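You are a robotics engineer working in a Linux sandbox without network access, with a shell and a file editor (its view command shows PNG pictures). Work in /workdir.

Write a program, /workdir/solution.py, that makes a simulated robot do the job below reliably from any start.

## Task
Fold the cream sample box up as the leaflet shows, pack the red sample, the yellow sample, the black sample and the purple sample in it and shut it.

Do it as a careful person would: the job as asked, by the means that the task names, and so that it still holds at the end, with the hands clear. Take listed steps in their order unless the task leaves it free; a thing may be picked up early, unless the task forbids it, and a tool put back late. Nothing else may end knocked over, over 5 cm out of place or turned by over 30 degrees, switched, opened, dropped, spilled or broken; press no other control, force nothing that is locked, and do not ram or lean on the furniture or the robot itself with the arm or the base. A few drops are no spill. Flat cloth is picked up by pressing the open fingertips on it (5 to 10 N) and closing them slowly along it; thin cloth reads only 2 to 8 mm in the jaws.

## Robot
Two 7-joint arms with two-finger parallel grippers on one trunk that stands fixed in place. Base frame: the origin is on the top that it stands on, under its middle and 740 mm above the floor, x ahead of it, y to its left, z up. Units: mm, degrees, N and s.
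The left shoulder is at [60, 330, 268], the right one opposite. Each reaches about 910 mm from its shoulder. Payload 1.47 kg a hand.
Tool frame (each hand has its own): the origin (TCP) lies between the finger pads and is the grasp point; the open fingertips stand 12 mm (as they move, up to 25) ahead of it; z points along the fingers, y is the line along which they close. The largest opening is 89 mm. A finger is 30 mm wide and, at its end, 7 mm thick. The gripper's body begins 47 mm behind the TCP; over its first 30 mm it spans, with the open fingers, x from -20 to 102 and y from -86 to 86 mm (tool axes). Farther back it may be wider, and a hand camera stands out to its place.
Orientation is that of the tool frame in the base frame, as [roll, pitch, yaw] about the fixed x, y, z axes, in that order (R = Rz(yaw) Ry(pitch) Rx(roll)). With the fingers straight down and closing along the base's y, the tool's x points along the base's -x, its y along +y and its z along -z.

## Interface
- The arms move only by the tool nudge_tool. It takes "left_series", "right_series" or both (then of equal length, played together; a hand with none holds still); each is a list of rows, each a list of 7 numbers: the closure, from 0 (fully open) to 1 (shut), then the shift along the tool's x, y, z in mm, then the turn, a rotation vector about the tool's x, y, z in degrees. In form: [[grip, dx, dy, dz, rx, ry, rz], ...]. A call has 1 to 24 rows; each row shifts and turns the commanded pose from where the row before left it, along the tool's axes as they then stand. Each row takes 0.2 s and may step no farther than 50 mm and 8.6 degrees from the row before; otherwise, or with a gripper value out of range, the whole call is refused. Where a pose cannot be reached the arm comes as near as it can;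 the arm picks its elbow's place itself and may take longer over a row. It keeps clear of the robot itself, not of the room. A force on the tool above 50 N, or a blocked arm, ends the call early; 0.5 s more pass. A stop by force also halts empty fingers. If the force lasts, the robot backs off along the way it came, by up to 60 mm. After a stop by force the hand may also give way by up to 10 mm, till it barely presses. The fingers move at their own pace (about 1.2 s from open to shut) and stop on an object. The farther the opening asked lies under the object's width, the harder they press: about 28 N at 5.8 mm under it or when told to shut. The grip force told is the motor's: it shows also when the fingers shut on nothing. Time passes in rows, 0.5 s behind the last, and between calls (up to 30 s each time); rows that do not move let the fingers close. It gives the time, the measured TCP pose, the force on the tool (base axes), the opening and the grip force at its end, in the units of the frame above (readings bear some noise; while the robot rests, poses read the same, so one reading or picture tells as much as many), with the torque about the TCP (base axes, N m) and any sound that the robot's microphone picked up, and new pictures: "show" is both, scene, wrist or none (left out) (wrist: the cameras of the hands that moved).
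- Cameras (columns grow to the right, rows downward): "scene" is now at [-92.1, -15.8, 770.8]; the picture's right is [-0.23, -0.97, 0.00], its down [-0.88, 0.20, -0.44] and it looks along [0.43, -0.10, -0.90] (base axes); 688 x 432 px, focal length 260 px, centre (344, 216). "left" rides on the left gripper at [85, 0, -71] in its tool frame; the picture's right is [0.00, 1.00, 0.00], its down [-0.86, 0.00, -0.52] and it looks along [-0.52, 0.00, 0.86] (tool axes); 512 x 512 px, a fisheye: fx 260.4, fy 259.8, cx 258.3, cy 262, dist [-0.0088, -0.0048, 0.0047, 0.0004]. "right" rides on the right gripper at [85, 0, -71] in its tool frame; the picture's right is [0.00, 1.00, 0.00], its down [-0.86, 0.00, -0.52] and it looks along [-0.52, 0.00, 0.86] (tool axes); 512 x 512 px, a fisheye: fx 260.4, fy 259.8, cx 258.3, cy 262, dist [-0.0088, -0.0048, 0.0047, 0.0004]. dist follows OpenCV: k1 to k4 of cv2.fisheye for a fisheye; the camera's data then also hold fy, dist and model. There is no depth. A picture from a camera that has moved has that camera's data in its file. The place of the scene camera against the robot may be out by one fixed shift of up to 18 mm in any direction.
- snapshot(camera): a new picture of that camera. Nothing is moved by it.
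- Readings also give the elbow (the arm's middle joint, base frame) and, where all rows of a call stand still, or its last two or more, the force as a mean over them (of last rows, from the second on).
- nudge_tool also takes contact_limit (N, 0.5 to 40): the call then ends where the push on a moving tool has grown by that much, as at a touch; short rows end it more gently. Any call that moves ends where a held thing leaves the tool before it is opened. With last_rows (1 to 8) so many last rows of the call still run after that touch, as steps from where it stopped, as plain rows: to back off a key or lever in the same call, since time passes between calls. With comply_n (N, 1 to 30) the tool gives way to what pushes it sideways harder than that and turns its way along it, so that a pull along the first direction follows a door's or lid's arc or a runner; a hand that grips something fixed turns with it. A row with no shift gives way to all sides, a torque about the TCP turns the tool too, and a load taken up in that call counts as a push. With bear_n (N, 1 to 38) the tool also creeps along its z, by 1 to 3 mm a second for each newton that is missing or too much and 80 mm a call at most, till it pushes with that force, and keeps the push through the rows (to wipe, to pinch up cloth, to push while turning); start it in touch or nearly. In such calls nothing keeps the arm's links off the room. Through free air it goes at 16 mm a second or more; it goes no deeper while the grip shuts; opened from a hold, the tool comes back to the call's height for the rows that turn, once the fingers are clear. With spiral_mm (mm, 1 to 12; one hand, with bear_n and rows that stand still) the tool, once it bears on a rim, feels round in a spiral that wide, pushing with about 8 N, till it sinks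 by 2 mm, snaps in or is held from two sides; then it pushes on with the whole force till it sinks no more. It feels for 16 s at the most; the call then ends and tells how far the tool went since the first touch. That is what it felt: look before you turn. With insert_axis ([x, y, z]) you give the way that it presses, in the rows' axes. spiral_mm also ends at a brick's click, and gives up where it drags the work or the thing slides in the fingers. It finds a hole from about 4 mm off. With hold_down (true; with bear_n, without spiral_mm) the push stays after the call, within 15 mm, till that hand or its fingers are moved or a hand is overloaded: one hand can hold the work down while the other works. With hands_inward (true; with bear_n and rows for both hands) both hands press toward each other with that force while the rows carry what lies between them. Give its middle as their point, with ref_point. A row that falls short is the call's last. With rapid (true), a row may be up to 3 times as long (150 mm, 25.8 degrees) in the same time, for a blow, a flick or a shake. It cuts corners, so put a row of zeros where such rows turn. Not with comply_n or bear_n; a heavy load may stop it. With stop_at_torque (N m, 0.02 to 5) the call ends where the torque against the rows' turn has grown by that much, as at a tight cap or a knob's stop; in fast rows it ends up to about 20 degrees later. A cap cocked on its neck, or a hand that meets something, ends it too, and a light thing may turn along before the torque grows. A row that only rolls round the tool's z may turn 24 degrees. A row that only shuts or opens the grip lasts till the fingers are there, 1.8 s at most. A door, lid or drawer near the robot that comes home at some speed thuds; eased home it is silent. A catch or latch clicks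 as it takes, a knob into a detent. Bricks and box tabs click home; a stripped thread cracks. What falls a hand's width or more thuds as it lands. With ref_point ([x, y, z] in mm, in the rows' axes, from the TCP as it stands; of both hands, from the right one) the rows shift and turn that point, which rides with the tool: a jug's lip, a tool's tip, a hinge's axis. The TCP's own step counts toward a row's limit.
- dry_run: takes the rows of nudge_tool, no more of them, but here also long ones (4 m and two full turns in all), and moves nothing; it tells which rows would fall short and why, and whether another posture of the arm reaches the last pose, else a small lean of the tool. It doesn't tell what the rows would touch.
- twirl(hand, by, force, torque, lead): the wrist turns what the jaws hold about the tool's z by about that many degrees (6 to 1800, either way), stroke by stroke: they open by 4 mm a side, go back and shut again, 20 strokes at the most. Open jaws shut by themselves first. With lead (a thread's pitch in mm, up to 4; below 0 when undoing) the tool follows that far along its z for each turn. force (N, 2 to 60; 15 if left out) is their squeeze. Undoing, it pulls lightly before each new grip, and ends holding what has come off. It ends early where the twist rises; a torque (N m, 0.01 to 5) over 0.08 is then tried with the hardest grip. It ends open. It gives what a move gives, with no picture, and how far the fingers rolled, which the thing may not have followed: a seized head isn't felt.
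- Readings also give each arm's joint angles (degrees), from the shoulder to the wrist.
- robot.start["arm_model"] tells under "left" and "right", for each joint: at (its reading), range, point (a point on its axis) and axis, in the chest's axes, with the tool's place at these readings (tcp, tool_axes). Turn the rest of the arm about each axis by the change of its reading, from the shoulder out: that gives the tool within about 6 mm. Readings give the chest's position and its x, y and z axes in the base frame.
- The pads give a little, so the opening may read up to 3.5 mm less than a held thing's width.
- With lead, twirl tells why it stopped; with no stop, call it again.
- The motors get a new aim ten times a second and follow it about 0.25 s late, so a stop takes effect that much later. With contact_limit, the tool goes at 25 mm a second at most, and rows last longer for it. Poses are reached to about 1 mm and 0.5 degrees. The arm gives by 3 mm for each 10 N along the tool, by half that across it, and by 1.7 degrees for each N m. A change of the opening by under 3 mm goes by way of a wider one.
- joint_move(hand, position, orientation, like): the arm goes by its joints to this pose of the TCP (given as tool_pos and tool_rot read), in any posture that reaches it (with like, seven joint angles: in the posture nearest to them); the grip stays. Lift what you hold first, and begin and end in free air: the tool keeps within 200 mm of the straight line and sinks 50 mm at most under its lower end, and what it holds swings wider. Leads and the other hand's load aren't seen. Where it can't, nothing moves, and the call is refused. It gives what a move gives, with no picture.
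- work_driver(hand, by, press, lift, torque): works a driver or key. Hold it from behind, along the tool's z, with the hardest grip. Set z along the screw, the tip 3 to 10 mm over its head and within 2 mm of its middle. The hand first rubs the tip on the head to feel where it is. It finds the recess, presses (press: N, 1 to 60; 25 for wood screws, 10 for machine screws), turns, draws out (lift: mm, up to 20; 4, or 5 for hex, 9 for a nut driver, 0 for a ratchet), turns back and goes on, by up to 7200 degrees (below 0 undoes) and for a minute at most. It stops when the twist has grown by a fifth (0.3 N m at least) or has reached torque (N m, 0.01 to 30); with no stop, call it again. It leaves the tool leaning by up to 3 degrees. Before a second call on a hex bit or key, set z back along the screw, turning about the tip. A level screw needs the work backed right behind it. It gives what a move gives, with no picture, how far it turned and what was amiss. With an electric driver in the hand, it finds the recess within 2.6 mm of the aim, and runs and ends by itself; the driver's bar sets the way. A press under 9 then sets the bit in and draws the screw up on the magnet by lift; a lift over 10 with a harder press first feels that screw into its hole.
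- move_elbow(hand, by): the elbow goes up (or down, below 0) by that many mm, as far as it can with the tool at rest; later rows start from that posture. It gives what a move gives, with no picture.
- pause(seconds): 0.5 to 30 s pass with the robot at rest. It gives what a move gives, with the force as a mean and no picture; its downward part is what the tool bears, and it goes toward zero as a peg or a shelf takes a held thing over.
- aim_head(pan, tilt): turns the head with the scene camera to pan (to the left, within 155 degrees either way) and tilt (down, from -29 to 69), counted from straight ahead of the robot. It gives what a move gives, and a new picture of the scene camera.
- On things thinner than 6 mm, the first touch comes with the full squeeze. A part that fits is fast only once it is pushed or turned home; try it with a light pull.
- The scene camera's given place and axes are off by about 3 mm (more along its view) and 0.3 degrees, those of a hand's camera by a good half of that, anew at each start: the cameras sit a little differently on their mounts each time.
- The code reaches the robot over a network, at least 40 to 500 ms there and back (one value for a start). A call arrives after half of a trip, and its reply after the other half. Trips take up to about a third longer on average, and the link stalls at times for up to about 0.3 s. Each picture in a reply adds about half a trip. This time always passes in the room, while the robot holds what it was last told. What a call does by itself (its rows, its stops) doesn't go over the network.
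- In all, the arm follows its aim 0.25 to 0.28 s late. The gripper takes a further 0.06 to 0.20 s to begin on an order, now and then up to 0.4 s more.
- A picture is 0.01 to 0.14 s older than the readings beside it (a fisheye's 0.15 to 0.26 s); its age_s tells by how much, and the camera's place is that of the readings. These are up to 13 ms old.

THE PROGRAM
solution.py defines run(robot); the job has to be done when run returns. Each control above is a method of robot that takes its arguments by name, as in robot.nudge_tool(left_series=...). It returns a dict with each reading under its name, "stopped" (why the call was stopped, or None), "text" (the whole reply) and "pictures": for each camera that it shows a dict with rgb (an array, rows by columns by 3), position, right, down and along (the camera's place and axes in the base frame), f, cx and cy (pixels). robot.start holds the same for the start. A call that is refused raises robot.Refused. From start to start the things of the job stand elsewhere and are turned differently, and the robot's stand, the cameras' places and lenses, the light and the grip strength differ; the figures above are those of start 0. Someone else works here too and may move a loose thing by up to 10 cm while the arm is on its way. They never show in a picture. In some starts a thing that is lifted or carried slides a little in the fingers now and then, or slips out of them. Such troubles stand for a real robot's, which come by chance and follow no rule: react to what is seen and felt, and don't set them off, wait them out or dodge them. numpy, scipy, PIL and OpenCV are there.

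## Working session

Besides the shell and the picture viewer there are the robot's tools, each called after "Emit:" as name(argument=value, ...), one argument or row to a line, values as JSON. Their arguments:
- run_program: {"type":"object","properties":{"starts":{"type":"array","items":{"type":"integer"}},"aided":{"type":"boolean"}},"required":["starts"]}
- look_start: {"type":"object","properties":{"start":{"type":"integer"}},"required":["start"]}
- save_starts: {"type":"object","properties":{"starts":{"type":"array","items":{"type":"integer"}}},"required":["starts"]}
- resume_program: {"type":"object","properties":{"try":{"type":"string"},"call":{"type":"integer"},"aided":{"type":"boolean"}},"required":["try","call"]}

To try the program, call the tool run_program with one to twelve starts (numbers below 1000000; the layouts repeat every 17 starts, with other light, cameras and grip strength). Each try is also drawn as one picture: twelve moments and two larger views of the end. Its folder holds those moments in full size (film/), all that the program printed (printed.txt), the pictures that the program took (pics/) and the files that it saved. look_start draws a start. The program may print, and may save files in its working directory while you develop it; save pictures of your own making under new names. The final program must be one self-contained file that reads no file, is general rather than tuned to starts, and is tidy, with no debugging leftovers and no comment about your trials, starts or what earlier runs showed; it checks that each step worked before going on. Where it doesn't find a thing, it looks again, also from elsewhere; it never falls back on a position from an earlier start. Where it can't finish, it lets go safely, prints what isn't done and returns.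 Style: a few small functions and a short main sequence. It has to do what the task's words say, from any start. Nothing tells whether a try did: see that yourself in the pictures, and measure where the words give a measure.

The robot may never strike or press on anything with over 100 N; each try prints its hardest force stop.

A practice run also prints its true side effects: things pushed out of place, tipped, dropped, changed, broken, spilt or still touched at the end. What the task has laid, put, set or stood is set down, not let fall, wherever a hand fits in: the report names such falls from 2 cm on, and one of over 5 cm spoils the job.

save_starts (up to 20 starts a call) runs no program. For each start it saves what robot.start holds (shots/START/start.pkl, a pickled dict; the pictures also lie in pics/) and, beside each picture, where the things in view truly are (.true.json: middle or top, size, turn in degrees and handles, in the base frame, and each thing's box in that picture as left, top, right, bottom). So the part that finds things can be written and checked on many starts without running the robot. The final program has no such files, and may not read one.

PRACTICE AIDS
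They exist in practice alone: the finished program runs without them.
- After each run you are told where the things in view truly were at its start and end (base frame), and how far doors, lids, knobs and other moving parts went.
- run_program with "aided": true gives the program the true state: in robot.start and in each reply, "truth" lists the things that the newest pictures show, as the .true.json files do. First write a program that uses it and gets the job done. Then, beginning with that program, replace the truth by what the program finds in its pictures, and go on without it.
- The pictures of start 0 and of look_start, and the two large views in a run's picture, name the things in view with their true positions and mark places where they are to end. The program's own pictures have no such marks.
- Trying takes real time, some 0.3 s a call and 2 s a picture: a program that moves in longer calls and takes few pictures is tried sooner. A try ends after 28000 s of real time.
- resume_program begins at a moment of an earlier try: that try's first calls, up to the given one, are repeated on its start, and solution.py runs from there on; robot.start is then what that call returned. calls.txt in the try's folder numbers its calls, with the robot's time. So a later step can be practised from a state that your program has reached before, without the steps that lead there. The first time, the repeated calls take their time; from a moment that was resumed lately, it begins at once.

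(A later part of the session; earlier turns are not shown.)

```bash
cd /workdir; cat src/b_vision.py
```

```text
# ---------------------------------------------------------------- seeing

CARD_TINT = np.array([0.215, -0.05])    # log(R/G), log(B/G) of the card less those of the table
MOUNT_DOUBT = {'scene': [10, 10, 10, 0.3, 0.3, 0.3], 'left': [2, 2, 3, 0.2, 0.2, 0.2], 'right': [2, 2, 3, 0.2, 0.2, 0.2]}
FEET = [(0, 0, 60), (-80, 0, 60), (60, 330, 65), (60, -330, 65)]    # the camera post and the arms: x, y, radius
CELL, MAP_CORNER, MAP_SHAPE = 3.0, np.array([-250.0, -750.0]), (500, 350)
MAP_POINTS = np.pad(MAP_CORNER + CELL * np.indices(MAP_SHAPE)[::-1].reshape(2, -1).T, ((0, 0), (0, 1)))


def sample(image, pixels):
    pixels = pixels.astype(np.float32)
    return cv2.remap(image, pixels[..., 0], pixels[..., 1], cv2.INTER_LINEAR)


def table_tint(tint, usable):
    """The table's tint in a picture: the common green that has the card's tint beside it."""
    counts, edges, _ = np.histogram2d(*tint[usable].T, bins=np.arange(-0.6, 0.4, 0.01))
    counts = cv2.GaussianBlur(counts, (0, 0), 1)
    beside = np.roll(counts, tuple(-np.round(CARD_TINT / 0.01).astype(int)), (0, 1))
    return edges[list(np.unravel_index(np.argmax(counts * (beside + 1)), counts.shape))] + 0.005


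class View:
    """One picture, sorted into card, table and the rest."""

    def __init__(self, name, cam, table=None):
        self.name, self.cam, self.eye = name, cam, np.asarray(cam['position'], float)
        rgb = cam['rgb'].astype(np.float32)
        logs = np.log(cv2.GaussianBlur(rgb, (0, 0), 0.9) + 1)
        self.grey, light = cv2.GaussianBlur(rgb[..., :2].mean(2), (0, 0), 0.6), logs[..., 1]
        tint, usable = logs[..., [0, 2]] - logs[..., [1]], (light > 2.6) & (rgb.max(2) < 253)
        self.table_tint = table_tint(tint, usable) if table is None else table
        self.tint = tint - self.table_tint.astype(np.float32)
        table = usable & (np.linalg.norm(self.tint, axis=2) < 0.06)
        self.light = light - (np.median(light[table]) if table.any() else 4.4)
        card = usable & (np.linalg.norm(self.tint - CARD_TINT, axis=2) < 0.06) & (self.light > -0.7)
        self.card, self.table = card.astype(np.float32), table.astype(np.float32)
        self.map_pixels = project(cam, MAP_POINTS).reshape(*MAP_SHAPE, 2)
        self.evidence = sample(self.card - self.table, self.map_pixels)

    def stencil(self, shapes, corner, size):
        """The shapes as this picture would show them on the table: 1 within, -1 close around."""
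        within = np.zeros((size, size), np.uint8)
        for shape in shapes:
            cells = (shadow(self.eye, shape) - corner) / CELL
            cv2.fillConvexPoly(within, np.round(16 * np.clip(cells, -999, 999)).astype(np.int32), 1, shift=4)
        return 2 * within.astype(np.float32) - cv2.dilate(within, np.ones((13, 13), np.uint8))

    def matches(self, place, folds, reach):
        """How well the box fits when shifted from the place by each number of cells within reach."""
        half, pad = 120, 120 + reach
        col, row = np.round((place[:2] - MAP_CORNER) / CELL).astype(int)
        stencil = self.stencil(outlines(place, folds), MAP_CORNER + CELL * np.array([col - half, row - half]), 2 * half + 1)
        window = cv2.getRectSubPix(self.evidence, (2 * pad + 1,) * 2, (float(col), float(row)))
        return cv2.matchTemplate(window, stencil, cv2.TM_CCORR)

    def rim(self, frames):
        """Per panel, the rim marks of its near face that have no card behind or before them."""
        shapes = [shadow(self.eye, carry(frames[name], p[3])).astype(np.float32) for name, p in PANELS.items()]
        found = {}
        for name, (points, tangents) in RIMS.items():
            m = frames[name]
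            facing = unit(self.eye - carry(m, points.mean(0))) @ m[:3, 2]
            if abs(facing) < 0.2:
                continue
            points = points + 1.5 * np.sign(facing) * Z
            beyond = shadow(self.eye, carry(m, points + np.cross(tangents, Z) * 5 / abs(facing)))
            free = np.ones(len(points), bool)
            for shape in shapes:
                to, edge = beyond[:, None] - shape, np.roll(shape, -1, 0) - shape
                side = edge[:, 0] * to[..., 1] - edge[:, 1] * to[..., 0]
                free &= (side.min(1) < 0) & (side.max(1) > 0)
            found[name] = points[free], tangents[free]
        return found

    def edges(self, pixels, normals, reach):
        """How far along each normal the card ends, or nan where no such edge shows."""
        steps = np.arange(-reach - 6, reach + 6.1, 0.5)
        lines = pixels[:, None] + normals[:, None] * steps[:, None]
        grey, card, light = (sample(image, lines) for image in (self.grey, self.card, self.light))
        at = lambda a, k: a[:, 12 + k:len(steps) - 12 + k]
        drop = (at(grey, -2) - at(grey, 2)) / (at(grey, -6) + 5)
        gate = (at(card, -6) > 0.5) & (at(card, 10) < 0.5) & (at(light, 10) > -0.75) & (drop > 0.1)
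        best = np.argmax(drop * gate * np.exp(-(at(steps[None], 0) / (1.5 * reach)) ** 2), 1)
        rows, k = np.arange(len(best)), np.clip(best, 1, drop.shape[1] - 2)
        a, b, c = drop[rows, k - 1], drop[rows, k], drop[rows, k + 1]
        fine = np.clip((a - c) / np.minimum(2 * (a - 2 * b + c), -1e-6), -1, 1)
        return np.where(gate[rows, best], steps[12 + k] + 0.5 * fine, np.nan)


def search_box(views, place, folds, reach, turns):
    """The best rough place of the box within reach (mm) and the given turns; of near equals, the expected one."""
    cells = int(reach / CELL)
    best = (1.1 * sum(view.matches(place, folds, 0)[0, 0] for view in views), tuple(place))
    for by in turns:
        trial = place + by * Z
        scores = sum(view.matches(trial, folds, cells) for view in views)
        row, col = np.unravel_index(np.argmax(scores), scores.shape)
        best = max(best, (scores.max(), tuple(trial + CELL * np.array([col - cells, row - cells, 0]))))
    return np.array(best[1])


def search_fold(views, place, folds, name, angles):
    """The angle of one crease that best fits the pictures; of near equals, the expected one."""
    def score(angle):
        fit = sum(view.matches(place, {**folds, name: angle}, 0)[0, 0] for view in views)
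        return fit - 0.3 * abs(angle - folds.get(name, 0))
    return max(angles, key=score)


def edge_misses(view, states, reach):
    """How far (px) the seen edges lie from those of the first state, and how far the other states move these."""
    rim = view.rim(states[0][0])

    def pixels(frames, offsets, ahead=0, out=0):
        marks = [carry(frames[name], p + ahead * t + out * np.cross(t, Z)) for name, (p, t) in rim.items()]
        return project(corrected(view.cam, offsets.get(view.name, np.zeros(6))), np.vstack(marks))

    here = pixels(*states[0])
    normals = (pixels(*states[0], ahead=1) - here)[:, ::-1] * [1, -1]
    normals *= np.sign(((pixels(*states[0], out=1) - here) * normals).sum(1))[:, None]
    normals /= np.linalg.norm(normals, axis=1)[:, None] + 1e-9
    rows = np.column_stack([view.edges(here, normals, reach)]
                           + [((pixels(*state) - here) * normals).sum(1) for state in states[1:]])
    return rows[np.isfinite(rows[:, 0])]


def fit_box(views, place, folds, mounts=()):
    """Refines the place, the bent creases and the named cameras' offsets on the card's edges.

    Gives these and the doubt (mm) that is left of the place."""
    guess = np.concatenate([place, list(folds.values()), np.zeros(6 * len(mounts))])
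    doubt = np.concatenate([[30, 30, 10], [4] * len(folds), *(MOUNT_DOUBT[name] for name in mounts)])

    def parts(s):
        return s[:3], dict(zip(folds, s[3:])), dict(zip(mounts, s[3 + len(folds):].reshape(-1, 6)))

    state = guess
    for reach in (10, 6, 3, 2, 2):
        trials = [parts(state + step) for step in np.vstack([0 * state, 0.1 * np.eye(len(state))])]
        states = [(panel_frames(p, f), offsets) for p, f, offsets in trials]
        rows = np.vstack([edge_misses(view, states, reach) for view in views])
        misses, slopes, step = rows[:, 0], 10 * rows[:, 1:], 0 * state
        for _ in range(5):
            weighted = slopes.T * 0.3 / (1 + ((misses - slopes @ step) / max(1.2, reach / 3)) ** 2)
            spread = np.linalg.inv(weighted @ slopes + np.diag(doubt ** -2.0))
            step = spread @ (weighted @ misses + (guess - state) / doubt ** 2)
        state = state + step
    return *parts(state), np.sqrt(spread[0, 0] + spread[1, 1] + spread[2, 2])


class Ground:
    """The table top as the hand cameras saw it: where it ends, and where other things stand on it."""

    def __init__(self, views, shapes):
        table = sum(cv2.morphologyEx(view.evidence, cv2.MORPH_CLOSE, np.ones((5, 5))) < -0.5 for view in views) > 0
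        own = np.zeros(MAP_SHAPE, np.uint8)
        for shape in shapes:
            cv2.fillConvexPoly(own, np.round((shape[:, :2] - MAP_CORNER) / CELL).astype(np.int32), 1)
        own = ndimage.binary_dilation(own, iterations=5)
        for x, y, radius in FEET:
            own |= np.linalg.norm(MAP_POINTS - [x, y, 0], axis=1).reshape(MAP_SHAPE) < radius + 35
        free = ndimage.binary_propagation(own, mask=own | table)
        top = cv2.fillConvexPoly(np.zeros(MAP_SHAPE, np.uint8),
                                 cv2.convexHull(cv2.findNonZero(np.uint8(free & table))), 1) > 0
        things = ndimage.binary_opening(top & ~free, iterations=4)
        self.inside = CELL * (ndimage.distance_transform_edt(top) - ndimage.distance_transform_edt(~top))
        self.clear = CELL * (ndimage.distance_transform_edt(~things) - ndimage.distance_transform_edt(things))


def at_points(plan, points):
    """The values of a map at the points."""
    cells = np.clip(np.round((points[..., :2] - MAP_CORNER) / CELL), 0, np.subtract(MAP_SHAPE[::-1], 1)).astype(int)
    return plan[cells[..., 1], cells[..., 0]]
```

```bash
cd /workdir; cat src/c_hands.py
```

```text
# ---------------------------------------------------------------- the hands

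class Trouble(Exception):
    """Something went otherwise than it should."""


class Spot(namedtuple('Spot', 'tool grip')):
    """A pose of the tool with a closure of the fingers."""

    def shifted(self, by):
        return Spot(pose(self.tool[:3, :3], self.tool[:3, 3] + by), self.grip)

    def at_height(self, z):
        return self.shifted((z - self.tool[2, 3]) * Z)

    def within(self, frame):
        return Spot(frame @ self.tool, self.grip)


def splay(gap):
    return np.arcsin((gap / 2 - 8) / 55)


def closure(gap):
    return float(np.clip((40.15 - np.degrees(splay(gap))) / 48.7, 0, 1)) if gap > 0 else 1.0


def finger(point, along=-Z, camera=Y, gap=0, touch=(0, 0)):
    """The spot that brings the fingers' end to a point; touch is the place across that end."""
    r = axes(along, np.asarray(camera, float))
    return Spot(pose(r, point - r @ [*touch, 55 * np.cos(splay(gap)) - 30]), closure(gap))


class Hand:
    def __init__(self, arms, name, side):
        self.arms, self.name, self.side = arms, name, side
        self.shoulder = np.add(arms.reply['arm_model'][name]['point'][0], arms.reply['chest position'])[:2]
        self.aim, self.holding = Spot(self.tool(), 0.0), False

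    def reading(self, what):
        return np.array(self.arms.reply[f'{self.name}_{what}'])

    def tool(self):
        rotation = Rotation.from_euler('xyz', self.reading('tool_rot'), degrees=True).as_matrix()
        return pose(rotation, self.reading('tool_pos'))

    def posture(self, tools):
        """For poses of the tool: the wrist as seen from the shoulder, and the camera's roll from that line."""
        wrist = tools[..., :2, 3] - 250 * tools[..., :2, 2] - self.shoulder
        return wrist, wrap(heading(tools[..., :2, 0]) - heading(wrist))

    def rows(self, path, step):
        rows = []
        for spot in path:
            (tool, grip), self.aim = self.aim, spot
            spin = Rotation.from_matrix(tool[:3, :3].T @ spot.tool[:3, :3]).as_rotvec(degrees=True)
            shift = tool[:3, :3].T @ (spot.tool - tool)[:3, 3]
            n = int(max(np.linalg.norm(shift) / step, np.linalg.norm(spin) / 8) - 1e-3) + 1
            rows += [[float(np.interp(k + 1, [0, n], [grip, spot.grip])),
                      *(turn(spin, -k / n) @ shift / n).tolist(), *(spin / n).tolist()] for k in range(n)]
        return rows

    def go(self, *path, **options):
        self.arms.move({self: path}, **options)

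    def jump(self, spot):
        """Goes by the joints, into the posture with the wrist untwisted and the elbow up and clear of the walls."""
        tool = spot.within(self.arms.frame).tool
        wrist, roll = self.posture(tool)
        inward = -self.side * float(heading(wrist))
        swivel = float(np.clip(inward + 20, 0, 55) * np.interp(np.linalg.norm(wrist), [400, 520], [1, 0]))
        self.arms.call('joint_move', hand=self.name, position=tool[:3, 3].tolist(),
                       orientation=Rotation.from_matrix(tool[:3, :3]).as_euler('xyz', degrees=True).tolist(),
                       like=[inward - swivel, -10, swivel, 140, 0, 55, self.side * float(roll)])
        self.aim = Spot(self.tool(), self.aim.grip)

    def park(self):
        self.jump(self.arms.local(finger((*(self.shoulder + [400, 0]), 300), camera=X)))

    def here(self):
        return Spot(np.linalg.inv(self.arms.frame) @ self.tool(), self.aim.grip)

    def force(self):
        return self.reading('force') @ self.arms.frame[:3, :3]

    def open_to(self, gap, holding=False):
        self.arms.call('nudge_tool', **{self.name + '_series': [[closure(gap), 0, 0, 0, 0, 0, 0]]})
        self.aim, self.holding = Spot(self.aim.tool, closure(gap)), holding
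        return self.reading('finger_gap')


class Arms:
    """Both hands. Spots are given in the frame of the box's place."""

    def __init__(self, robot):
        self.robot, self.reply, self.place, self.clicked = robot, robot.start, np.zeros(3), False
        self.hands = (Hand(self, 'left', 1), Hand(self, 'right', -1))

    @property
    def frame(self):
        return placed(self.place)

    def local(self, spot):
        return spot.within(np.linalg.inv(self.frame))

    def call(self, control, **arguments):
        try:
            self.reply = getattr(self.robot, control)(**arguments)
        except self.robot.Refused as refusal:
            raise Trouble(refusal) from None
        self.clicked |= any('heard' in line and 'click' in line for line in self.reply['text'].splitlines())
        if self.reply['stopped']:
            for hand in self.hands:
                hand.aim = Spot(hand.tool(), hand.aim.grip)
            raise Trouble(self.reply['stopped'])

    def move(self, paths, step=40, **options):
        series = {hand: hand.rows([spot.within(self.frame) for spot in path], step) for hand, path in paths.items()}
        count = max(map(len, series.values()))
        for rows in series.values():
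            rows += [[rows[-1][0], 0, 0, 0, 0, 0, 0]] * (count - len(rows))
        for first in range(0, count, 24):
            self.call('nudge_tool', **{hand.name + '_series': rows[first:first + 24] for hand, rows in series.items()},
                      **options)
        for hand in paths:
            if 'bear_n' in options or np.linalg.norm(hand.force()) < 2:
                hand.aim = Spot(hand.tool(), hand.aim.grip)

    def wait(self, seconds):
        self.call('pause', seconds=seconds)

    def hover(self, spots):
        """Brings each hand to its spot, whichever is free to go first; a hand with none goes out of the way."""
        for hand in self.hands:
            if hand not in spots and np.linalg.norm(hand.tool()[:2, 3] - hand.shoulder - [400, 0]) > 20:
                hand.park()
        first, *others = sorted(spots, key=lambda h: h.side * (h.tool() - spots[h].within(self.frame).tool)[1, 3])
        try:
            first.jump(spots[first])
        except Trouble:
            for hand in others:
                hand.park()
            first.jump(spots[first])
        for hand in others:
            hand.jump(spots[hand])

    def rise(self, height):
        low = {hand: [hand.here().at_height(height)] for hand in self.hands if hand.tool()[2, 3] < height - 5}
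        if low:
            self.move(low, step=30)
```

```bash
cd /workdir; cat src/d_folding.py
```

```text
# ---------------------------------------------------------------- folding

Way = namedtuple('Way', 'holder worker act')    # the spots that each hand must reach, and what the hands then do
Step = namedtuple('Step', 'title ways rests')    # rests: crease -> (the angle to expect afterwards, the least to accept)


def holds(point, away, lean=0.2):
    """The spots at which a hand can hold the card down at a point while it leans away from the other hand."""
    spots = [finger((*point, 3), -Z - lean * away, camera) for camera in (away, np.cross(away, Z), np.cross(Z, away))]
    return [spot.shifted(abs(spot.tool[2, :2]) @ [15, 4] * Z) for spot in spots]


def press(hand, spot, force, stiffness=5):
    """Lowers the shut fingers at a spot till they bear on it with about this force."""
    hand.go(spot.shifted(4 * Z))
    depth = force / stiffness
    for _ in range(5):
        hand.go(spot.shifted(-depth * Z), step=2)
        borne = hand.force()[2]
        if borne > force - 3:
            return
        depth += min(4, (force - borne) / max(2.5, borne / depth))
    raise Trouble('nothing bears the fingers')


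def edge_finger(name):
    """A panel's length, and the spot with the shut fingers' narrow side at (out, up) from its crease."""
    _, hinge, out, outline = PANELS[name]
    return ((outline - hinge) @ out).max(), lambda a, b: finger(hinge + a * out + b * Z, camera=out, touch=(-15, 0))


def start_edge(job, hand, name):
    """Bends a flat panel up by friction on its edge, so that it stays off the table."""
    (length, at), out = edge_finger(name), PANELS[name][2]
    for _ in range(3):
        hand.go(at(length + 10, 4))
        depth = 6
        hand.go(at(length + 10, -1), at(length + 10, -3), at(length + 9, -4.5), at(length - depth, -4.5), step=5)
        while hand.force() @ out < 9 and depth < 16:
            depth += min(6, (10.5 - hand.force() @ out) / 1.6)
            hand.go(at(length - depth, -4.5), step=5)
        off = (hand.here().tool - at(length, -1.5).tool)[:3, 3] @ out
        job.place = job.place + job.frame[:3, :3] @ out * off
        hand.go(*(at(*(length - depth - off) * cs(a) - [0, 4.5 - min(a, 6) / 2]) for a in range(0, 40, 3)), step=6)
        lifted = np.linalg.norm(hand.force()) > 1.5
        hand.go(at(length + 4, 0.6 * length), step=12)
        if lifted:
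            return
    raise Trouble('the edge slips off the fingers')


def fold_up(job, holder, worker, hold, name, over):
    """Folds a panel up from the table, and beyond upright, since it springs back."""
    press(holder, hold, 28)
    job.look(worker)
    length, at = edge_finger(name)
    if job.folds.get(name, 0) < 20:
        start_edge(job, worker, name)

    def under(a, clear=1.5):
        return at(*(length - np.interp(a, [0, 30, 70], [5, 6, 12])) * cs(a) + clear * cs(a - 90))

    worker.go(at(length + 4, 0.6 * length), at(length + 4, 0), step=20)
    worker.go(*map(under, (3, 6, 10, 15, 21, 28, 36, 45, 55, 66, 78, *range(90, over, 12))), under(over, 0.5), step=8)
    job.wait(4)
    worker.go(*(under(a, 3) for a in np.linspace(over, 0.6 * over - 15, 5)[1:]), at(0.8 * length, length + 20), step=20)


def folding_up(title, name, over, rest, point, away):
    length, at = edge_finger(name)
    return Step(title, [Way([hold], [at(length + 10, 0), at(12 - length, 12)],
                            partial(fold_up, hold=hold, name=name, over=over))
                        for hold in holds(point, away)], {name: rest})


def ear_finger(side, end, camera, angle):
    """The spot at which the shut fingers have swung an ear in by this angle."""
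    c, s = cs(angle)
    normal = np.array([side * c, end * s, 0])
    point = [side * (86.5 - 38 * s), end * (63.2 + 38 * c), 13] + normal * (abs(normal) @ [8, 15, 0] + 1.5)
    return finger(point, -Z - 0.2 * side * X, camera)


def swing_ear(job, holder, worker, hold, at, over):
    press(holder, hold, 16)
    job.look(worker)
    worker.go(at(-65).shifted(45 * Z), at(-65), step=25)
    worker.go(*map(at, np.linspace(-65, over, 16)[1:]), step=14)
    job.wait(4)
    worker.go(*map(at, np.linspace(over, 60, 5)[1:]), at(60).shifted(45 * Z), step=25)


def folding_ear(side, end):
    name, over = ('front ear', 155) if end < 0 else ('back ear', 151)
    fingers = [partial(ear_finger, side, end, camera) for camera in (Y, -Y)]
    return Step(name, [Way([hold], [at(-65), at(20), at(110)], partial(swing_ear, hold=hold, at=at, over=over))
                       for hold in holds((-45 * side, -28 * end), -side * X) for at in fingers], {(name, side): (88, 60)})


def front_pad(camera, point, tilt, gap, pad=1):
    """The spot with the end of the outer pad (or with pad -1 the inner one) at (out, up) from the front crease."""
    return finger((0, -66.5 - point[0], 1.5 + point[1]), (0, *cs(tilt - 90)), camera, gap, (0, pad * camera[0] * gap / 2))


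def raise_front(job, hand, at):
    """Stands the inner wall up between the open fingers, grips it, and draws the front wall up by it."""
    hand.go(at((103, 50), 2, 50), at((103, 4), 2, 50), step=20)
    arc = ((4, 5, 0.5), (8, 6, -2.5), (14, 6.5, -3), (20, 7, -2), (28, 7.5, 0), (36, 7.5, 2), (45, 7.5, 4), (55, 7.5, 6), (65, 7, 7))
    hand.go(at((103, -2), 4, 50), at((96, -2), 4, 50), at((93, -1.8), 4, 50),
            *(at((48.5, -1.3) + (48 - depth) * cs(a), tilt, 50) for a, depth, tilt in arc), step=9)
    hand.go(at((80, 42), 7, 50), at((100, 30), 7, 50), at((102, 1), 7, 50), step=20)
    arc = ((14, 0, 10), (25, 0, 11), (35, 0, 12), (45, 0, 13), (55, 0, 14), (65, 1, 15), (75, 2, 17), (85, 3, 20))
    hand.go(*(at((49.5 + out, -below) + 47 * cs(a), 7, 50) for a, out, below in arc),
            at((53, 22), 4, 25), *[at((51, 22), 0, 0)] * 3, step=10)
    hand.go(*(at(45 * cs(a) + 6.8 * cs(20 + a * 5 / 6) + 19 * cs(90 + tilt) - [1.5 * cs(a)[0], 0], -tilt, 0)
              for a, tilt in zip(np.linspace(8, 92, 9), np.linspace(0, 12, 9))), step=10)
    job.wait(2)
    hand.go(at((30, 75), 0, 40), at((50, 80), 7, 50), at((50, 115), 7, 50), step=15)


def roll_front(hand, at):
    """Rolls the inner wall over and down with the inner pad, till the fingers straddle the double wall."""
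    def on_inner(wall, top, inner, along, clear):
        return 45 * cs(wall) + 6.8 * cs(wall + top) + along * cs(wall + inner) + clear * cs(wall + inner - 90)

    def closing(inner, along, tilt):
        point = on_inner(88, 42, inner, along, 1.5)
        return at(point, tilt, (3.1 - point[0]) / cs(tilt)[0], -1)

    hand.go(at((62, 110), 15, 50, -1), at(on_inner(45, 15, 40, 36, 12), 15, 50, -1), step=20)
    stations = ((45, 15, 40, 36), (65, 20, 50, 36), (85, 25, 60, 37), (89, 35, 75, 38))
    hand.go(*(at(on_inner(*station, 5), 15, 50, -1) for station in stations), closing(90, 38, 15), step=8)
    hand.go(closing(105, 36, 12), closing(120, 33, 9), closing(135, 28, 6), step=5)
    hand.go(closing(150, 24, 3), closing(165, 21, 1), closing(180, 20, 0), step=3)


def latch_front(job, presser, pincher, top, pinch):
    """Presses the double wall down while the other hand nips it, till the tabs click into their slots."""
    pincher.go(pinch(0, 30, 15), pinch(1, 26, 15), step=10)
    job.move({pincher: [pinch(1, 5, 13)]}, step=4)
    presser.go(presser.here().at_height(95), top.shifted(14 * Z), step=30)
    job.clicked = False
    for loose, firm in ((9, 5.5), (9, 3), (11, 7)):
        pincher.open_to(loose)
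        press(presser, top, 30, stiffness=6)
        pincher.open_to(firm)
        presser.go(presser.here().shifted(2 * Z), step=0.6)
        if job.clicked:
            break
    presser.go(top.shifted(30 * Z))
    pincher.open_to(34)
    if not job.clicked:
        raise Trouble('the tabs have not clicked home')


def fold_front(job, holder, worker, hold, top, at, pinch):
    press(holder, hold, 28)
    job.look(worker)
    raise_front(job, worker, at)
    roll_front(worker, at)
    latch_front(job, holder, worker, top, pinch)


def folding_front():
    ways = []
    for camera, side in ((X, 1), (X, -1), (-X, 1), (-X, -1)):
        def pinch(share, z, gap, camera=camera, side=side):
            return finger((58 * side * share, -63, z), camera=camera, gap=gap)

        at = partial(front_pad, camera)
        for outlook in (Y, -side * X):
            hold = next(spot for spot in holds((0, 42), Y, 0.3) if spot.tool[:3, 0] @ outlook > 0.5)
            top = next(spot for spot in holds((-70 * side, -60), -side * X, 0.3)
                       if spot.tool[:3, 0] @ outlook > 0.5).shifted(48 * Z)
            ways.append(Way([hold, top], [at((103, 0), 4, 50), pinch(1, 10, 13)],
                            partial(fold_front, hold=hold, top=top, at=at, pinch=pinch)))
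    return Step('front wall', ways, {'front wall': (89, 75), 'wall top': (87, 0), 'inner wall': (93, 0)})


def wing_finger(side, angle, gap=0, back=0):
    """The spot that grips a wing of the lid when the back wall is raised by this angle."""
    slant = 50 + 0.82 * angle
    point = [66.5, 1.5] + (112 - angle / 50) * cs(angle) + 18 * cs(angle + 90) + back * cs(slant)
    return finger((82.3 * side, *point), (0, *-cs(slant)), (0, *cs(slant - 90)), gap)


def raise_back(job, holder, worker, hold, at):
    press(holder, hold, 18)
    job.look(worker)
    worker.go(at(0, 28, 70), at(0, 28), step=20)
    if worker.open_to(0, holding=True) < 0.5:
        raise Trouble('the wing is not between the fingers')
    worker.go(*map(at, np.linspace(0, 91, 14)[1:]), step=18)
    job.wait(3)
    worker.go(at(80), at(68), at(58), at(48), step=25)
    worker.open_to(28)
    worker.go(at(48, 28, 60), step=20)


def folding_back():
    fingers = {side: partial(wing_finger, side) for side in (1, -1)}
    return Step('back wall', [Way([hold], [at(0, 28, 70), at(0), at(45), at(91)], partial(raise_back, hold=hold, at=at))
                              for side, at in fingers.items() for hold in holds((-30 * side, -16), -side * X, 0.25)],
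                {'back wall': (42, 30)})


def folding_stages():
    """The leaflet's steps; those of one stage may come in any order."""
    return [[folding_up('side', ('side', s), 157, (90, 70), (-40 * s, 0), -s * X) for s in (1, -1)],
            [folding_ear(s, -1) for s in (1, -1)],
            [folding_front()],
            [folding_ear(s, 1) for s in (1, -1)],
            [folding_up('lid flap', 'flap', 102, (58, 40), (0, 148), -Y)]
            + [folding_up('lid wing', ('wing', s), 156, (91, 70), (-35 * s, 185), -s * X) for s in (1, -1)],
            [folding_back()]]


def front_finger(point, lean):
    return finger((0, *point), (0, *cs(lean - 90)), -Y, touch=(-15, 0))


def lid_finger(wall, lid, along, lean, below=0):
    """The spot with the shut fingers on the lid's outside, for these slopes of the back wall and the lid."""
    point = [66.5, 1.5 - below] + 45.1 * cs(wall) + along * cs(lid) + 1.5 * cs(lid - 90)
    return finger((0, *point), (0, *cs(-lean - 90)), Y, touch=(-15, 0))


def shut_lid(job, front, back):
    """One hand backs the box and then tucks the flap in; the other swings the lid over and presses it down."""
    def on_lid(slope, below=5):
        return lid_finger(90, slope, 20, 180 - slope, below)

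    def on_flap(slope, flap, depth):
        return front_finger([66.5, 46.5] + 122.5 * cs(slope) + 20 * cs(slope + flap)
                            + (1.5 - depth) * cs(slope + flap - 90), 12)

    front.go(front_finger((-78, 70), 28), front_finger((-74, 25), 28), step=25)
    front.go(front_finger((-68.5, 25), 28), step=4)
    back.go(lid_finger(33, 31, 124, 0, -60), lid_finger(33, 31, 124, 0, 18), step=30)
    back.go(*(lid_finger(wall, lid, 124, 0, 18) for wall, lid in ((42, 44), (50, 55), (60, 70), (68, 85))),
            *(lid_finger(*s) for s in ((70, 92, 60, 5), (80, 110, 60, 5), (88, 125, 50, 10), (90, 138, 35, 18), (90, 148, 25, 24))),
            step=10)
    back.go(on_lid(154, 0), on_lid(154), step=2.5)
    front.go(front_finger((-95, 40), 28), front_finger((-95, 90), 20), on_flap(154, 58, -14), step=20)
    front.go(on_flap(155, 58, 0), step=6)
    for slope, flap, depth in ((156, 72, 1), (157, 87, 2), (158, 100, 3), (162, 98, 3), (165, 96, 3), (167, 94, 3)):
        job.move({front: [on_flap(slope, flap, depth)], back: [on_lid(slope)]}, step=3)
    front.go(on_flap(167, 95, -10).shifted(3 * Z), step=4)
    back.go(*map(on_lid, np.linspace(167, 183, 9)[1:]), step=2)
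    job.wait(5)
    back.go(on_lid(180, -3), on_lid(180, -20), step=4)


def shutting():
    way = Way([front_finger((-80, 25), 28), front_finger((-55, 60), 12)],
              [lid_finger(33, 31, 124, 0, 18), lid_finger(90, 154, 20, 26), lid_finger(90, 183, 20, -3)], shut_lid)
    return Step('lid', [way], {'back wall': (88, 75), 'lid': (93, 80), 'flap': (86, 0)})
```

```bash
cd /workdir; cat src/f_planning.py; cat /tmp/p1.py; cat dev/off.py; cat dev/debug.py; cat dev/mk; cat dev/t1.py
```

```text
# ---------------------------------------------------------------- finding room to work

PITCH = np.array([15.0, 15.0, 10.0])    # of the places that are tried for the box: x, y, yaw


def hand_room(job, hand, spot, frames):
    """How many mm a hand has to spare at a spot, for each of the box's frames, and its arm seen from above."""
    tools = frames @ spot.tool
    wrist, roll = hand.posture(tools)
    reach, tip = np.linalg.norm(wrist, axis=1), tools[:, :3, 3] + 24 * tools[:, :3, 2]
    arm = hand.shoulder + wrist[:, None] * np.array([[0.55], [0.7], [0.85], [1]])
    rooms = [reach - 255, 650 - reach, 3 * (155 - abs(roll)), 3 * (heading(wrist) * -hand.side + 25),
             np.linalg.norm(tip[:, :2], axis=1) - 115, np.linalg.norm(tip[:, :2] + 80 * tools[:, :2, 0], axis=1) - 85,
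             np.linalg.norm(arm, axis=2).min(1) - 110, np.linalg.norm(arm[:, 3] - hand.shoulder * [1, -1], axis=1) - 200]
    if tip[0, 2] < 35:
        rooms.append(at_points(job.ground.clear, tip) - 25)
    if tip[0, 2] < 8:
        rooms.append(at_points(job.ground.inside, tip) - 25)
    return np.min(rooms, axis=0), arm


def way_room(job, way, holder, worker, frames):
    held = [hand_room(job, holder, spot, frames) for spot in way.holder]
    worked = [hand_room(job, worker, spot, frames) for spot in way.worker]
    apart = [np.linalg.norm(a[:, None] - b[:, :, None], axis=3).min((1, 2)) - 125 for _, a in held for _, b in worked]
    return np.min([room for room, _ in held + worked] + apart, axis=0)


def options(job, step, frames):
    """Each way to do a step with each choice of hands, and the room that it has."""
    return [(way_room(job, way, *hands, frames), way, hands) for way in step.ways for hands in (job.hands, job.hands[::-1])]


def box_room(job, frames):
    """How far the box keeps from other things, from the robot's feet and from falling off the table."""
    shapes = panel_frames(np.zeros(3), job.folds)
    rim = np.vstack([np.vstack([carry(shapes[name], PANELS[name][3]), carry(shapes[name], RIMS[name][0][3::7])])
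                     for name in PANELS if name != 'base'])

    def laid(points):
        return frames[:, None, :2, 3] + np.einsum('nij,pj->npi', frames[:, :2, :2], points[:, :2])

    rooms = [at_points(job.ground.clear, laid(rim[rim[:, 2] < 35])).min(1) - 10,
             at_points(job.ground.inside, laid(np.array([[0, 0], [0, 70]]))).min(1) - 45]
    if rim[:, 2].max() > 15:
        standing = laid(rim[rim[:, 2] > 15][::2])
        rooms += [np.linalg.norm(standing - (x, y), axis=2).min(1) - radius for x, y, radius in FEET]
    return np.min(rooms, axis=0)


def worth(job, stages, frames):
    """The room for the next step at each place, and a score that also counts the steps that could follow there."""
    steps = [step for stage in stages for step in stage][:len(stages[0]) + 3]
    rooms = np.array([np.max([room for room, *_ in options(job, step, frames)], axis=0) for step in steps])
    rooms[:len(stages[0])] = -np.sort(-rooms[:len(stages[0])], axis=0)
    return rooms[0], 4 * np.minimum(rooms[0], 20) + np.clip(np.minimum.accumulate(rooms)[1:], -10, 20).sum(0) / 2


def efforts(costs, start, turning):
    """The least cost of going from the start to each cell of the grid."""
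    lengths = np.linalg.norm(np.indices((3, 3, 3 if turning else 1)).T - [1, 1, int(turning)], axis=3).T
    effort = np.full(costs.shape, np.inf)
    effort[start] = 0
    for _ in range(45):
        nearest = ndimage.grey_erosion(effort, structure=-lengths, mode='wrap')
        effort = np.minimum(effort, nearest + costs)
    return effort, lengths


def route(effort, lengths, cell):
    """The cells from the start to this one, as steps of the grid."""
    steps = []
    while effort[tuple(cell)] > 0:
        around = np.array(list(np.ndindex(lengths.shape))) - np.array(lengths.shape) // 2
        around = around[lengths.ravel() > 0]
        totals = effort[tuple(((cell + around) % effort.shape).T)] + np.linalg.norm(around, axis=1)
        steps.append(around[np.argmin(totals)])
        cell = (cell + steps[-1]) % effort.shape
    return -np.cumsum(np.reshape(steps[::-1], (-1, 3)), axis=0)


def better_place(job, stages, grips, turning):
    """The best place for the steps ahead that one hand can slide the box to: its room, the hand, its grip, the way."""
    start = np.append(np.clip(np.round((job.place[:2] - [30, -330]) / PITCH[:2]), 1, [30, 43]).astype(int), 0)
    shape = (32, 45, 36 if turning else 1)
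    places = job.place + PITCH * (np.array(list(np.ndindex(shape))) - start)
    frames, here = placed(places), np.ravel_multi_index(start, shape)
    clear = box_room(job, frames)
    usable = np.flatnonzero(clear >= min(clear[here], 0) - 4)
    rooms, scores = np.full((2, len(places)), -np.inf)
    rooms[usable], scores[usable] = worth(job, stages, frames[usable])
    best = (-np.inf, -np.inf, None, None, [])
    for hand in job.hands:
        for grip in grips:
            if hand_room(job, hand, grip, frames[[here]])[0] < -20:
                continue
            costs, room = np.full(len(places), np.inf), hand_room(job, hand, grip, frames[usable])[0]
            costs[usable] = np.where(room < -20, np.inf, np.maximum(8 - np.minimum(room, clear[usable]), 0) / 4)
            costs = costs.reshape(shape)
            costs[[0, -1]] = costs[:, [0, -1]] = np.inf
            effort, lengths = efforts(costs, tuple(start), turning)
            totals = scores + 2 * np.minimum(clear, 5) - 0.4 * effort.ravel()
            k = np.argmax(totals)
            if totals[k] > best[0]:
                way = route(effort, lengths, np.array(np.unravel_index(k, shape)))
                best = totals[k], rooms[k], hand, grip, job.place + PITCH * way
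    return best[1:]
exec(open('/workdir/dev/off.py').read())
class FakeRobot:
    start=pickle.load(open('/workdir/shots/0/start.pkl','rb'))
def grips_for(job):
    st=[s for s in(1,-1) if job.folds.get(('side',s),0)>70]
    return ([finger((87*s,0,22),camera=c,gap=30) for s in st for c in(Y,-Y)],True) if st else ([finger((0,y,3),camera=c) for y in(0,110) for c in(X,-X)],False)
for name,K,true,tr in surveys(sys.argv[1] if len(sys.argv)>1 else '076*'):
    job=Arms(FakeRobot);job.place=true.copy();job.folds={}
    job.ground=Ground([View(k['name'],k['pic']) for k in K if k['name']!='scene'],outlines(true,{}))
    stages=folding_stages()+[[shutting()]];out=[]
    while stages:
        for _ in range(3):
            room,way,hands,step=max(((*o,s) for s in stages[0] for o in options(job,s,job.frame[None])),key=lambda o:o[0][0])
            if room[0]>=0:break
            t=time.time();r,hand,grip,path=better_place(job,stages,*grips_for(job))
            if r<room[0]+5 or not len(path):break
            job.place=path[-1];out.append(f'\n   MOVE {hand.name[0]} {len(path)} -> {job.place.round()} ({time.time()-t:.1f}s):')
        out.append(f"{abbr(list(step.rests)[0])}:{hands[1].name[0]}{room[0]:.0f}")
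        job.folds.update({k:v[0] for k,v in step.rests.items()});stages[0].remove(step)
        if not stages[0]:stages.pop(0)
    print(name,true.round(),*out)
import sys,time,glob,pickle,os
sys.path.insert(0,'/workdir/dev');os.chdir('/tmp')
exec(''.join(open(f).read() for f in sorted(glob.glob('/workdir/src/*.py')))+open('/workdir/dev/debug.py').read())
from util import sheet
def surveys(pat='076*'):
    for f in sorted(glob.glob(f'/workdir/runs/{pat}/survey.pkl')):
        K=pickle.load(open(f,'rb'));tr=sum((k['truth'] for k in K),[]);yield f.split('/')[3],K,true_state(tr)[0],tr

# ---- DEV ONLY
import pickle, time, json, base64
np.set_printoptions(suppress=True, linewidth=170, precision=1)
SHORT = {'left side':('side',-1),'right side':('side',1),'left front ear':('front ear',-1),'right front ear':('front ear',1),
 'left back ear':('back ear',-1),'right back ear':('back ear',1),'left lid wing':('wing',-1),'right lid wing':('wing',1),'lid flap':'flap',
 'lid':'lid','back wall':'back wall','front wall':'front wall','wall top':'wall top','inner wall':'inner wall'}
def abbr(n): return ''.join(w[0] for w in n.split()) if isinstance(n,str) else ('L' if n[1]<0 else 'R')+abbr(n[0])
def true_state(tr):
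    t={x['name']:x for x in tr or []};folds={};a=[];w=[]
    for k,n in SHORT.items():
        for name,x in t.items():
            if name.startswith('cream sample box') and (name[17:]==k or (k in('wall top','inner wall') and name.endswith(k))): folds[n]=x['now']
    if 'cream sample box' not in t: return None,folds
    b=t['cream sample box'];yaw=b['yaw'];a=[(0,0)];w=[b['centre'][:2]]
    for k,v in {'left side':(-86.5,0),'right side':(86.5,0),'front wall':(0,-66.5),'back wall':(0,66.5)}.items():
        if 'cream sample box '+k in t: a.append(v);w.append(t['cream sample box '+k]['pivot'][:2])
    a=np.array(a,float);w=np.array(w,float)
    if len(a)>3:
        A=a-a.mean(0);W=w-w.mean(0);y2=np.degrees(np.arctan2((A[:,0]*W[:,1]-A[:,1]*W[:,0]).sum(),(A*W).sum()));yaw+=np.clip(wrap(y2-yaw),-0.5,0.5)
    return np.array([*(w.mean(0)-turn(Z,yaw)[:2,:2]@a.mean(0)),yaw]),folds
def fstr(f): return ' '.join(f'{abbr(k)}={v:.0f}' for k,v in sorted(f.items(),key=lambda kv:abbr(kv[0])) if abs(v)>1.5)
LOG=open('log.txt','w')
def log(*a): print(*a,file=LOG,flush=True)
class Logged:
    def __init__(s,robot,n=0):
        s._r=robot;s.start=robot.start;s.Refused=robot.Refused;s.n=n;s.truth=None;s.t0=time.time();s.time=0;s.job=None
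    def __getattr__(s,name):
        def call(**kw):
            short={k[0] if k.endswith('series') else k:(len(v) if k.endswith('series') else np.round(v).tolist() if isinstance(v,list) else v) for k,v in kw.items()}
            try: r=getattr(s._r,name)(**kw)
            except s.Refused as e:
                s.n+=1;log(f'#{s.n} {name} {short} REFUSED {e}');raise
            s.n+=1;s.time=r.get('time',s.time)
            if r.get('truth'): s.truth=r['truth']
            log(f'#{s.n} {name} {short} t={s.time} {r.get("stopped") or ""}')
            if name not in('snapshot','dry_run'):
                B=np.linalg.inv(s.job.frame) if s.job else np.eye(4)
                for h in('left','right'):
                    if h+'_tool_pos' in r and (h+'_series' in kw or kw.get('hand')==h or np.linalg.norm(r[h+'_force'])>2.5):
                        R=Rotation.from_euler('xyz',r[h+'_tool_rot'],degrees=True).as_matrix()
                        log(f"    {h[0]} tip{carry(B,r[h+'_tool_pos']+24.4*R[:,2])} F{B[:3,:3]@r[h+'_force']} g{r[h+'_finger_gap']}/{r[h+'_finger_force']} q{np.round(r[h+'_joint angles']).astype(int)}")
                for l in r['text'].split('\n'):
                    if any(k in l for k in('heard','out of reach','leant')): log('    | '+l[:300])
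                if r.get('truth'):
                    p,f=true_state(r['truth']);log('      T',p,fstr(f))
            return r
        return call
#!/bin/sh
cd /workdir; cat src/*.py dev/debug.py dev/t1.py > solution.py; python3 -m py_compile solution.py; date
def run(robot):
    for pan in(-150,-90,-30,30,90,150): robot.aim_head(pan=pan,tilt=25)
```

```bash
cd /workdir; sed -i 's/stages\[0\].remove(step)/stages[0]=[s for s in stages[0] if s is not step]/' /tmp/p1.py; time python3 /tmp/p1.py
```

```text
076_start0 [ 185. -178. -161.] 
   MOVE l 10 -> [ 335.  -58. -161.] (0.1s): Rs:r1 
   MOVE l 6 -> [ 245. -103. -221.] (2.1s): Ls:r23 Lfe:r27 Rfe:l24 
   MOVE l 13 -> [290. -43. -91.] (2.1s): fw:r22 Rbe:r51 Lbe:l20 
   MOVE l 8 -> [170. -43. -91.] (1.8s): Rw:r29 Lw:l23 
   MOVE l 5 -> [ 185.    2. -141.] (1.1s): f:r4 
   MOVE l 6 -> [ 275.  -73. -131.] (1.2s): bw:r24 bw:r6
076_start1 [ 193. -150.   78.] 
   MOVE l 11 -> [ 358. -255.   78.] (0.1s): Ls:r20 
   MOVE r 7 -> [ 358. -150.   88.] (1.6s): Rs:l20 Lfe:r53 Rfe:l23 
   MOVE l 19 -> [298. -45. 258.] (1.7s): fw:r28 Rbe:r21 Lbe:l16 
   MOVE l 9 -> [163. -45. 268.] (1.6s): Rw:r35 Lw:l29 
   MOVE l 6 -> [208. -45. 208.] (1.2s): f:r4 
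   MOVE l 6 -> [298. -60. 238.] (1.0s): bw:r23 bw:r15
076_start13 [196.   4.  85.] 
   MOVE l 9 -> [331. -26.  85.] (0.1s): Ls:r38 Rs:l20 Lfe:r77 Rfe:l58 
   MOVE l 19 -> [286. -41. 275.] (2.4s): fw:r20 Rbe:r69 Lbe:l24 
   MOVE l 10 -> [ 136. -176.  325.] (2.0s): Rw:r23 Lw:l22 f:l4 
   MOVE l 11 -> [301. -71. 235.] (1.0s): bw:r20 bw:r21
076_start14 [ 264. -173.  168.] 
   MOVE l 9 -> [219. -38. 168.] (0.1s): Ls:r13 
   MOVE l 7 -> [309. -23.  98.] (2.1s): Rs:l22 Lfe:r77 Rfe:l57 
   MOVE l 16 -> [294. -38. 258.] (2.3s): fw:r24 Rbe:r20 Lbe:l19 
   MOVE l 9 -> [159. -38. 268.] (2.0s): Rw:r35 Lw:l32 
   MOVE l 13 -> [354.  82. 168.] (1.7s): f:r4 
   MOVE l 9 -> [294. -53. 238.] (1.2s): bw:r29 bw:r13
076_start2 [168. 163.  64.] 
   MOVE r 10 -> [198.  13.  64.] (0.1s): Rs:l17 
   MOVE l 4 -> [258.  13.  94.] (2.6s): Ls:r17 Rfe:l25 Lfe:r19 
   MOVE l 9 -> [258.  13.   4.] (2.2s): fw:r17 Rbe:l51 
   MOVE l 14 -> [258.  -2. 144.] (1.5s): Lbe:r30 
   MOVE r 12 -> [138. 178. 214.] (1.7s): Rw:r17 
   MOVE r 1 -> [153. 178. 204.] (1.0s): f:r4 
   MOVE r 6 -> [243. 208. 154.] (1.0s): 
   MOVE l 24 -> [ 198. -152.  344.] (1.0s): Lw:l5 
   MOVE l 5 -> [258. -77. 364.] (1.1s): bw:l-3 
   MOVE l 16 -> [258. 103. 494.] (0.7s): bw:r-6
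076_start9 [ 164. -156.   51.] 
   MOVE l 4 -> [104. -96.  51.] (0.1s): Rs:r-61 
   MOVE l 6 -> [  44. -111.   -9.] (1.0s): Ls:r-12 
   MOVE l 14 -> [ 239. -201.  111.] (2.9s): Lfe:r28 
   MOVE l 38 -> [269. 219.  91.] (1.1s): Rfe:l19 
   MOVE l 2 -> [254. 219. 111.] (0.9s): fw:l-26 
   MOVE l 4 -> [299. 249.  81.] (1.0s): Lbe:r27 
   MOVE l 7 -> [254. 189.  21.] (0.8s): Rbe:l10 
   MOVE r 16 -> [134.  99. 181.] (1.2s): Lw:l-12 Rw:r-24 
   MOVE r 6 -> [149. 189. 181.] (0.7s): f:r-21 
   MOVE r 7 -> [134.  84. 191.] (0.4s): bw:r-22 
   MOVE l 18 -> [344. 234. 181.] (0.5s): bw:r2
real	1m3.612s
user	0m55.918s
sys	0m6.399s
```

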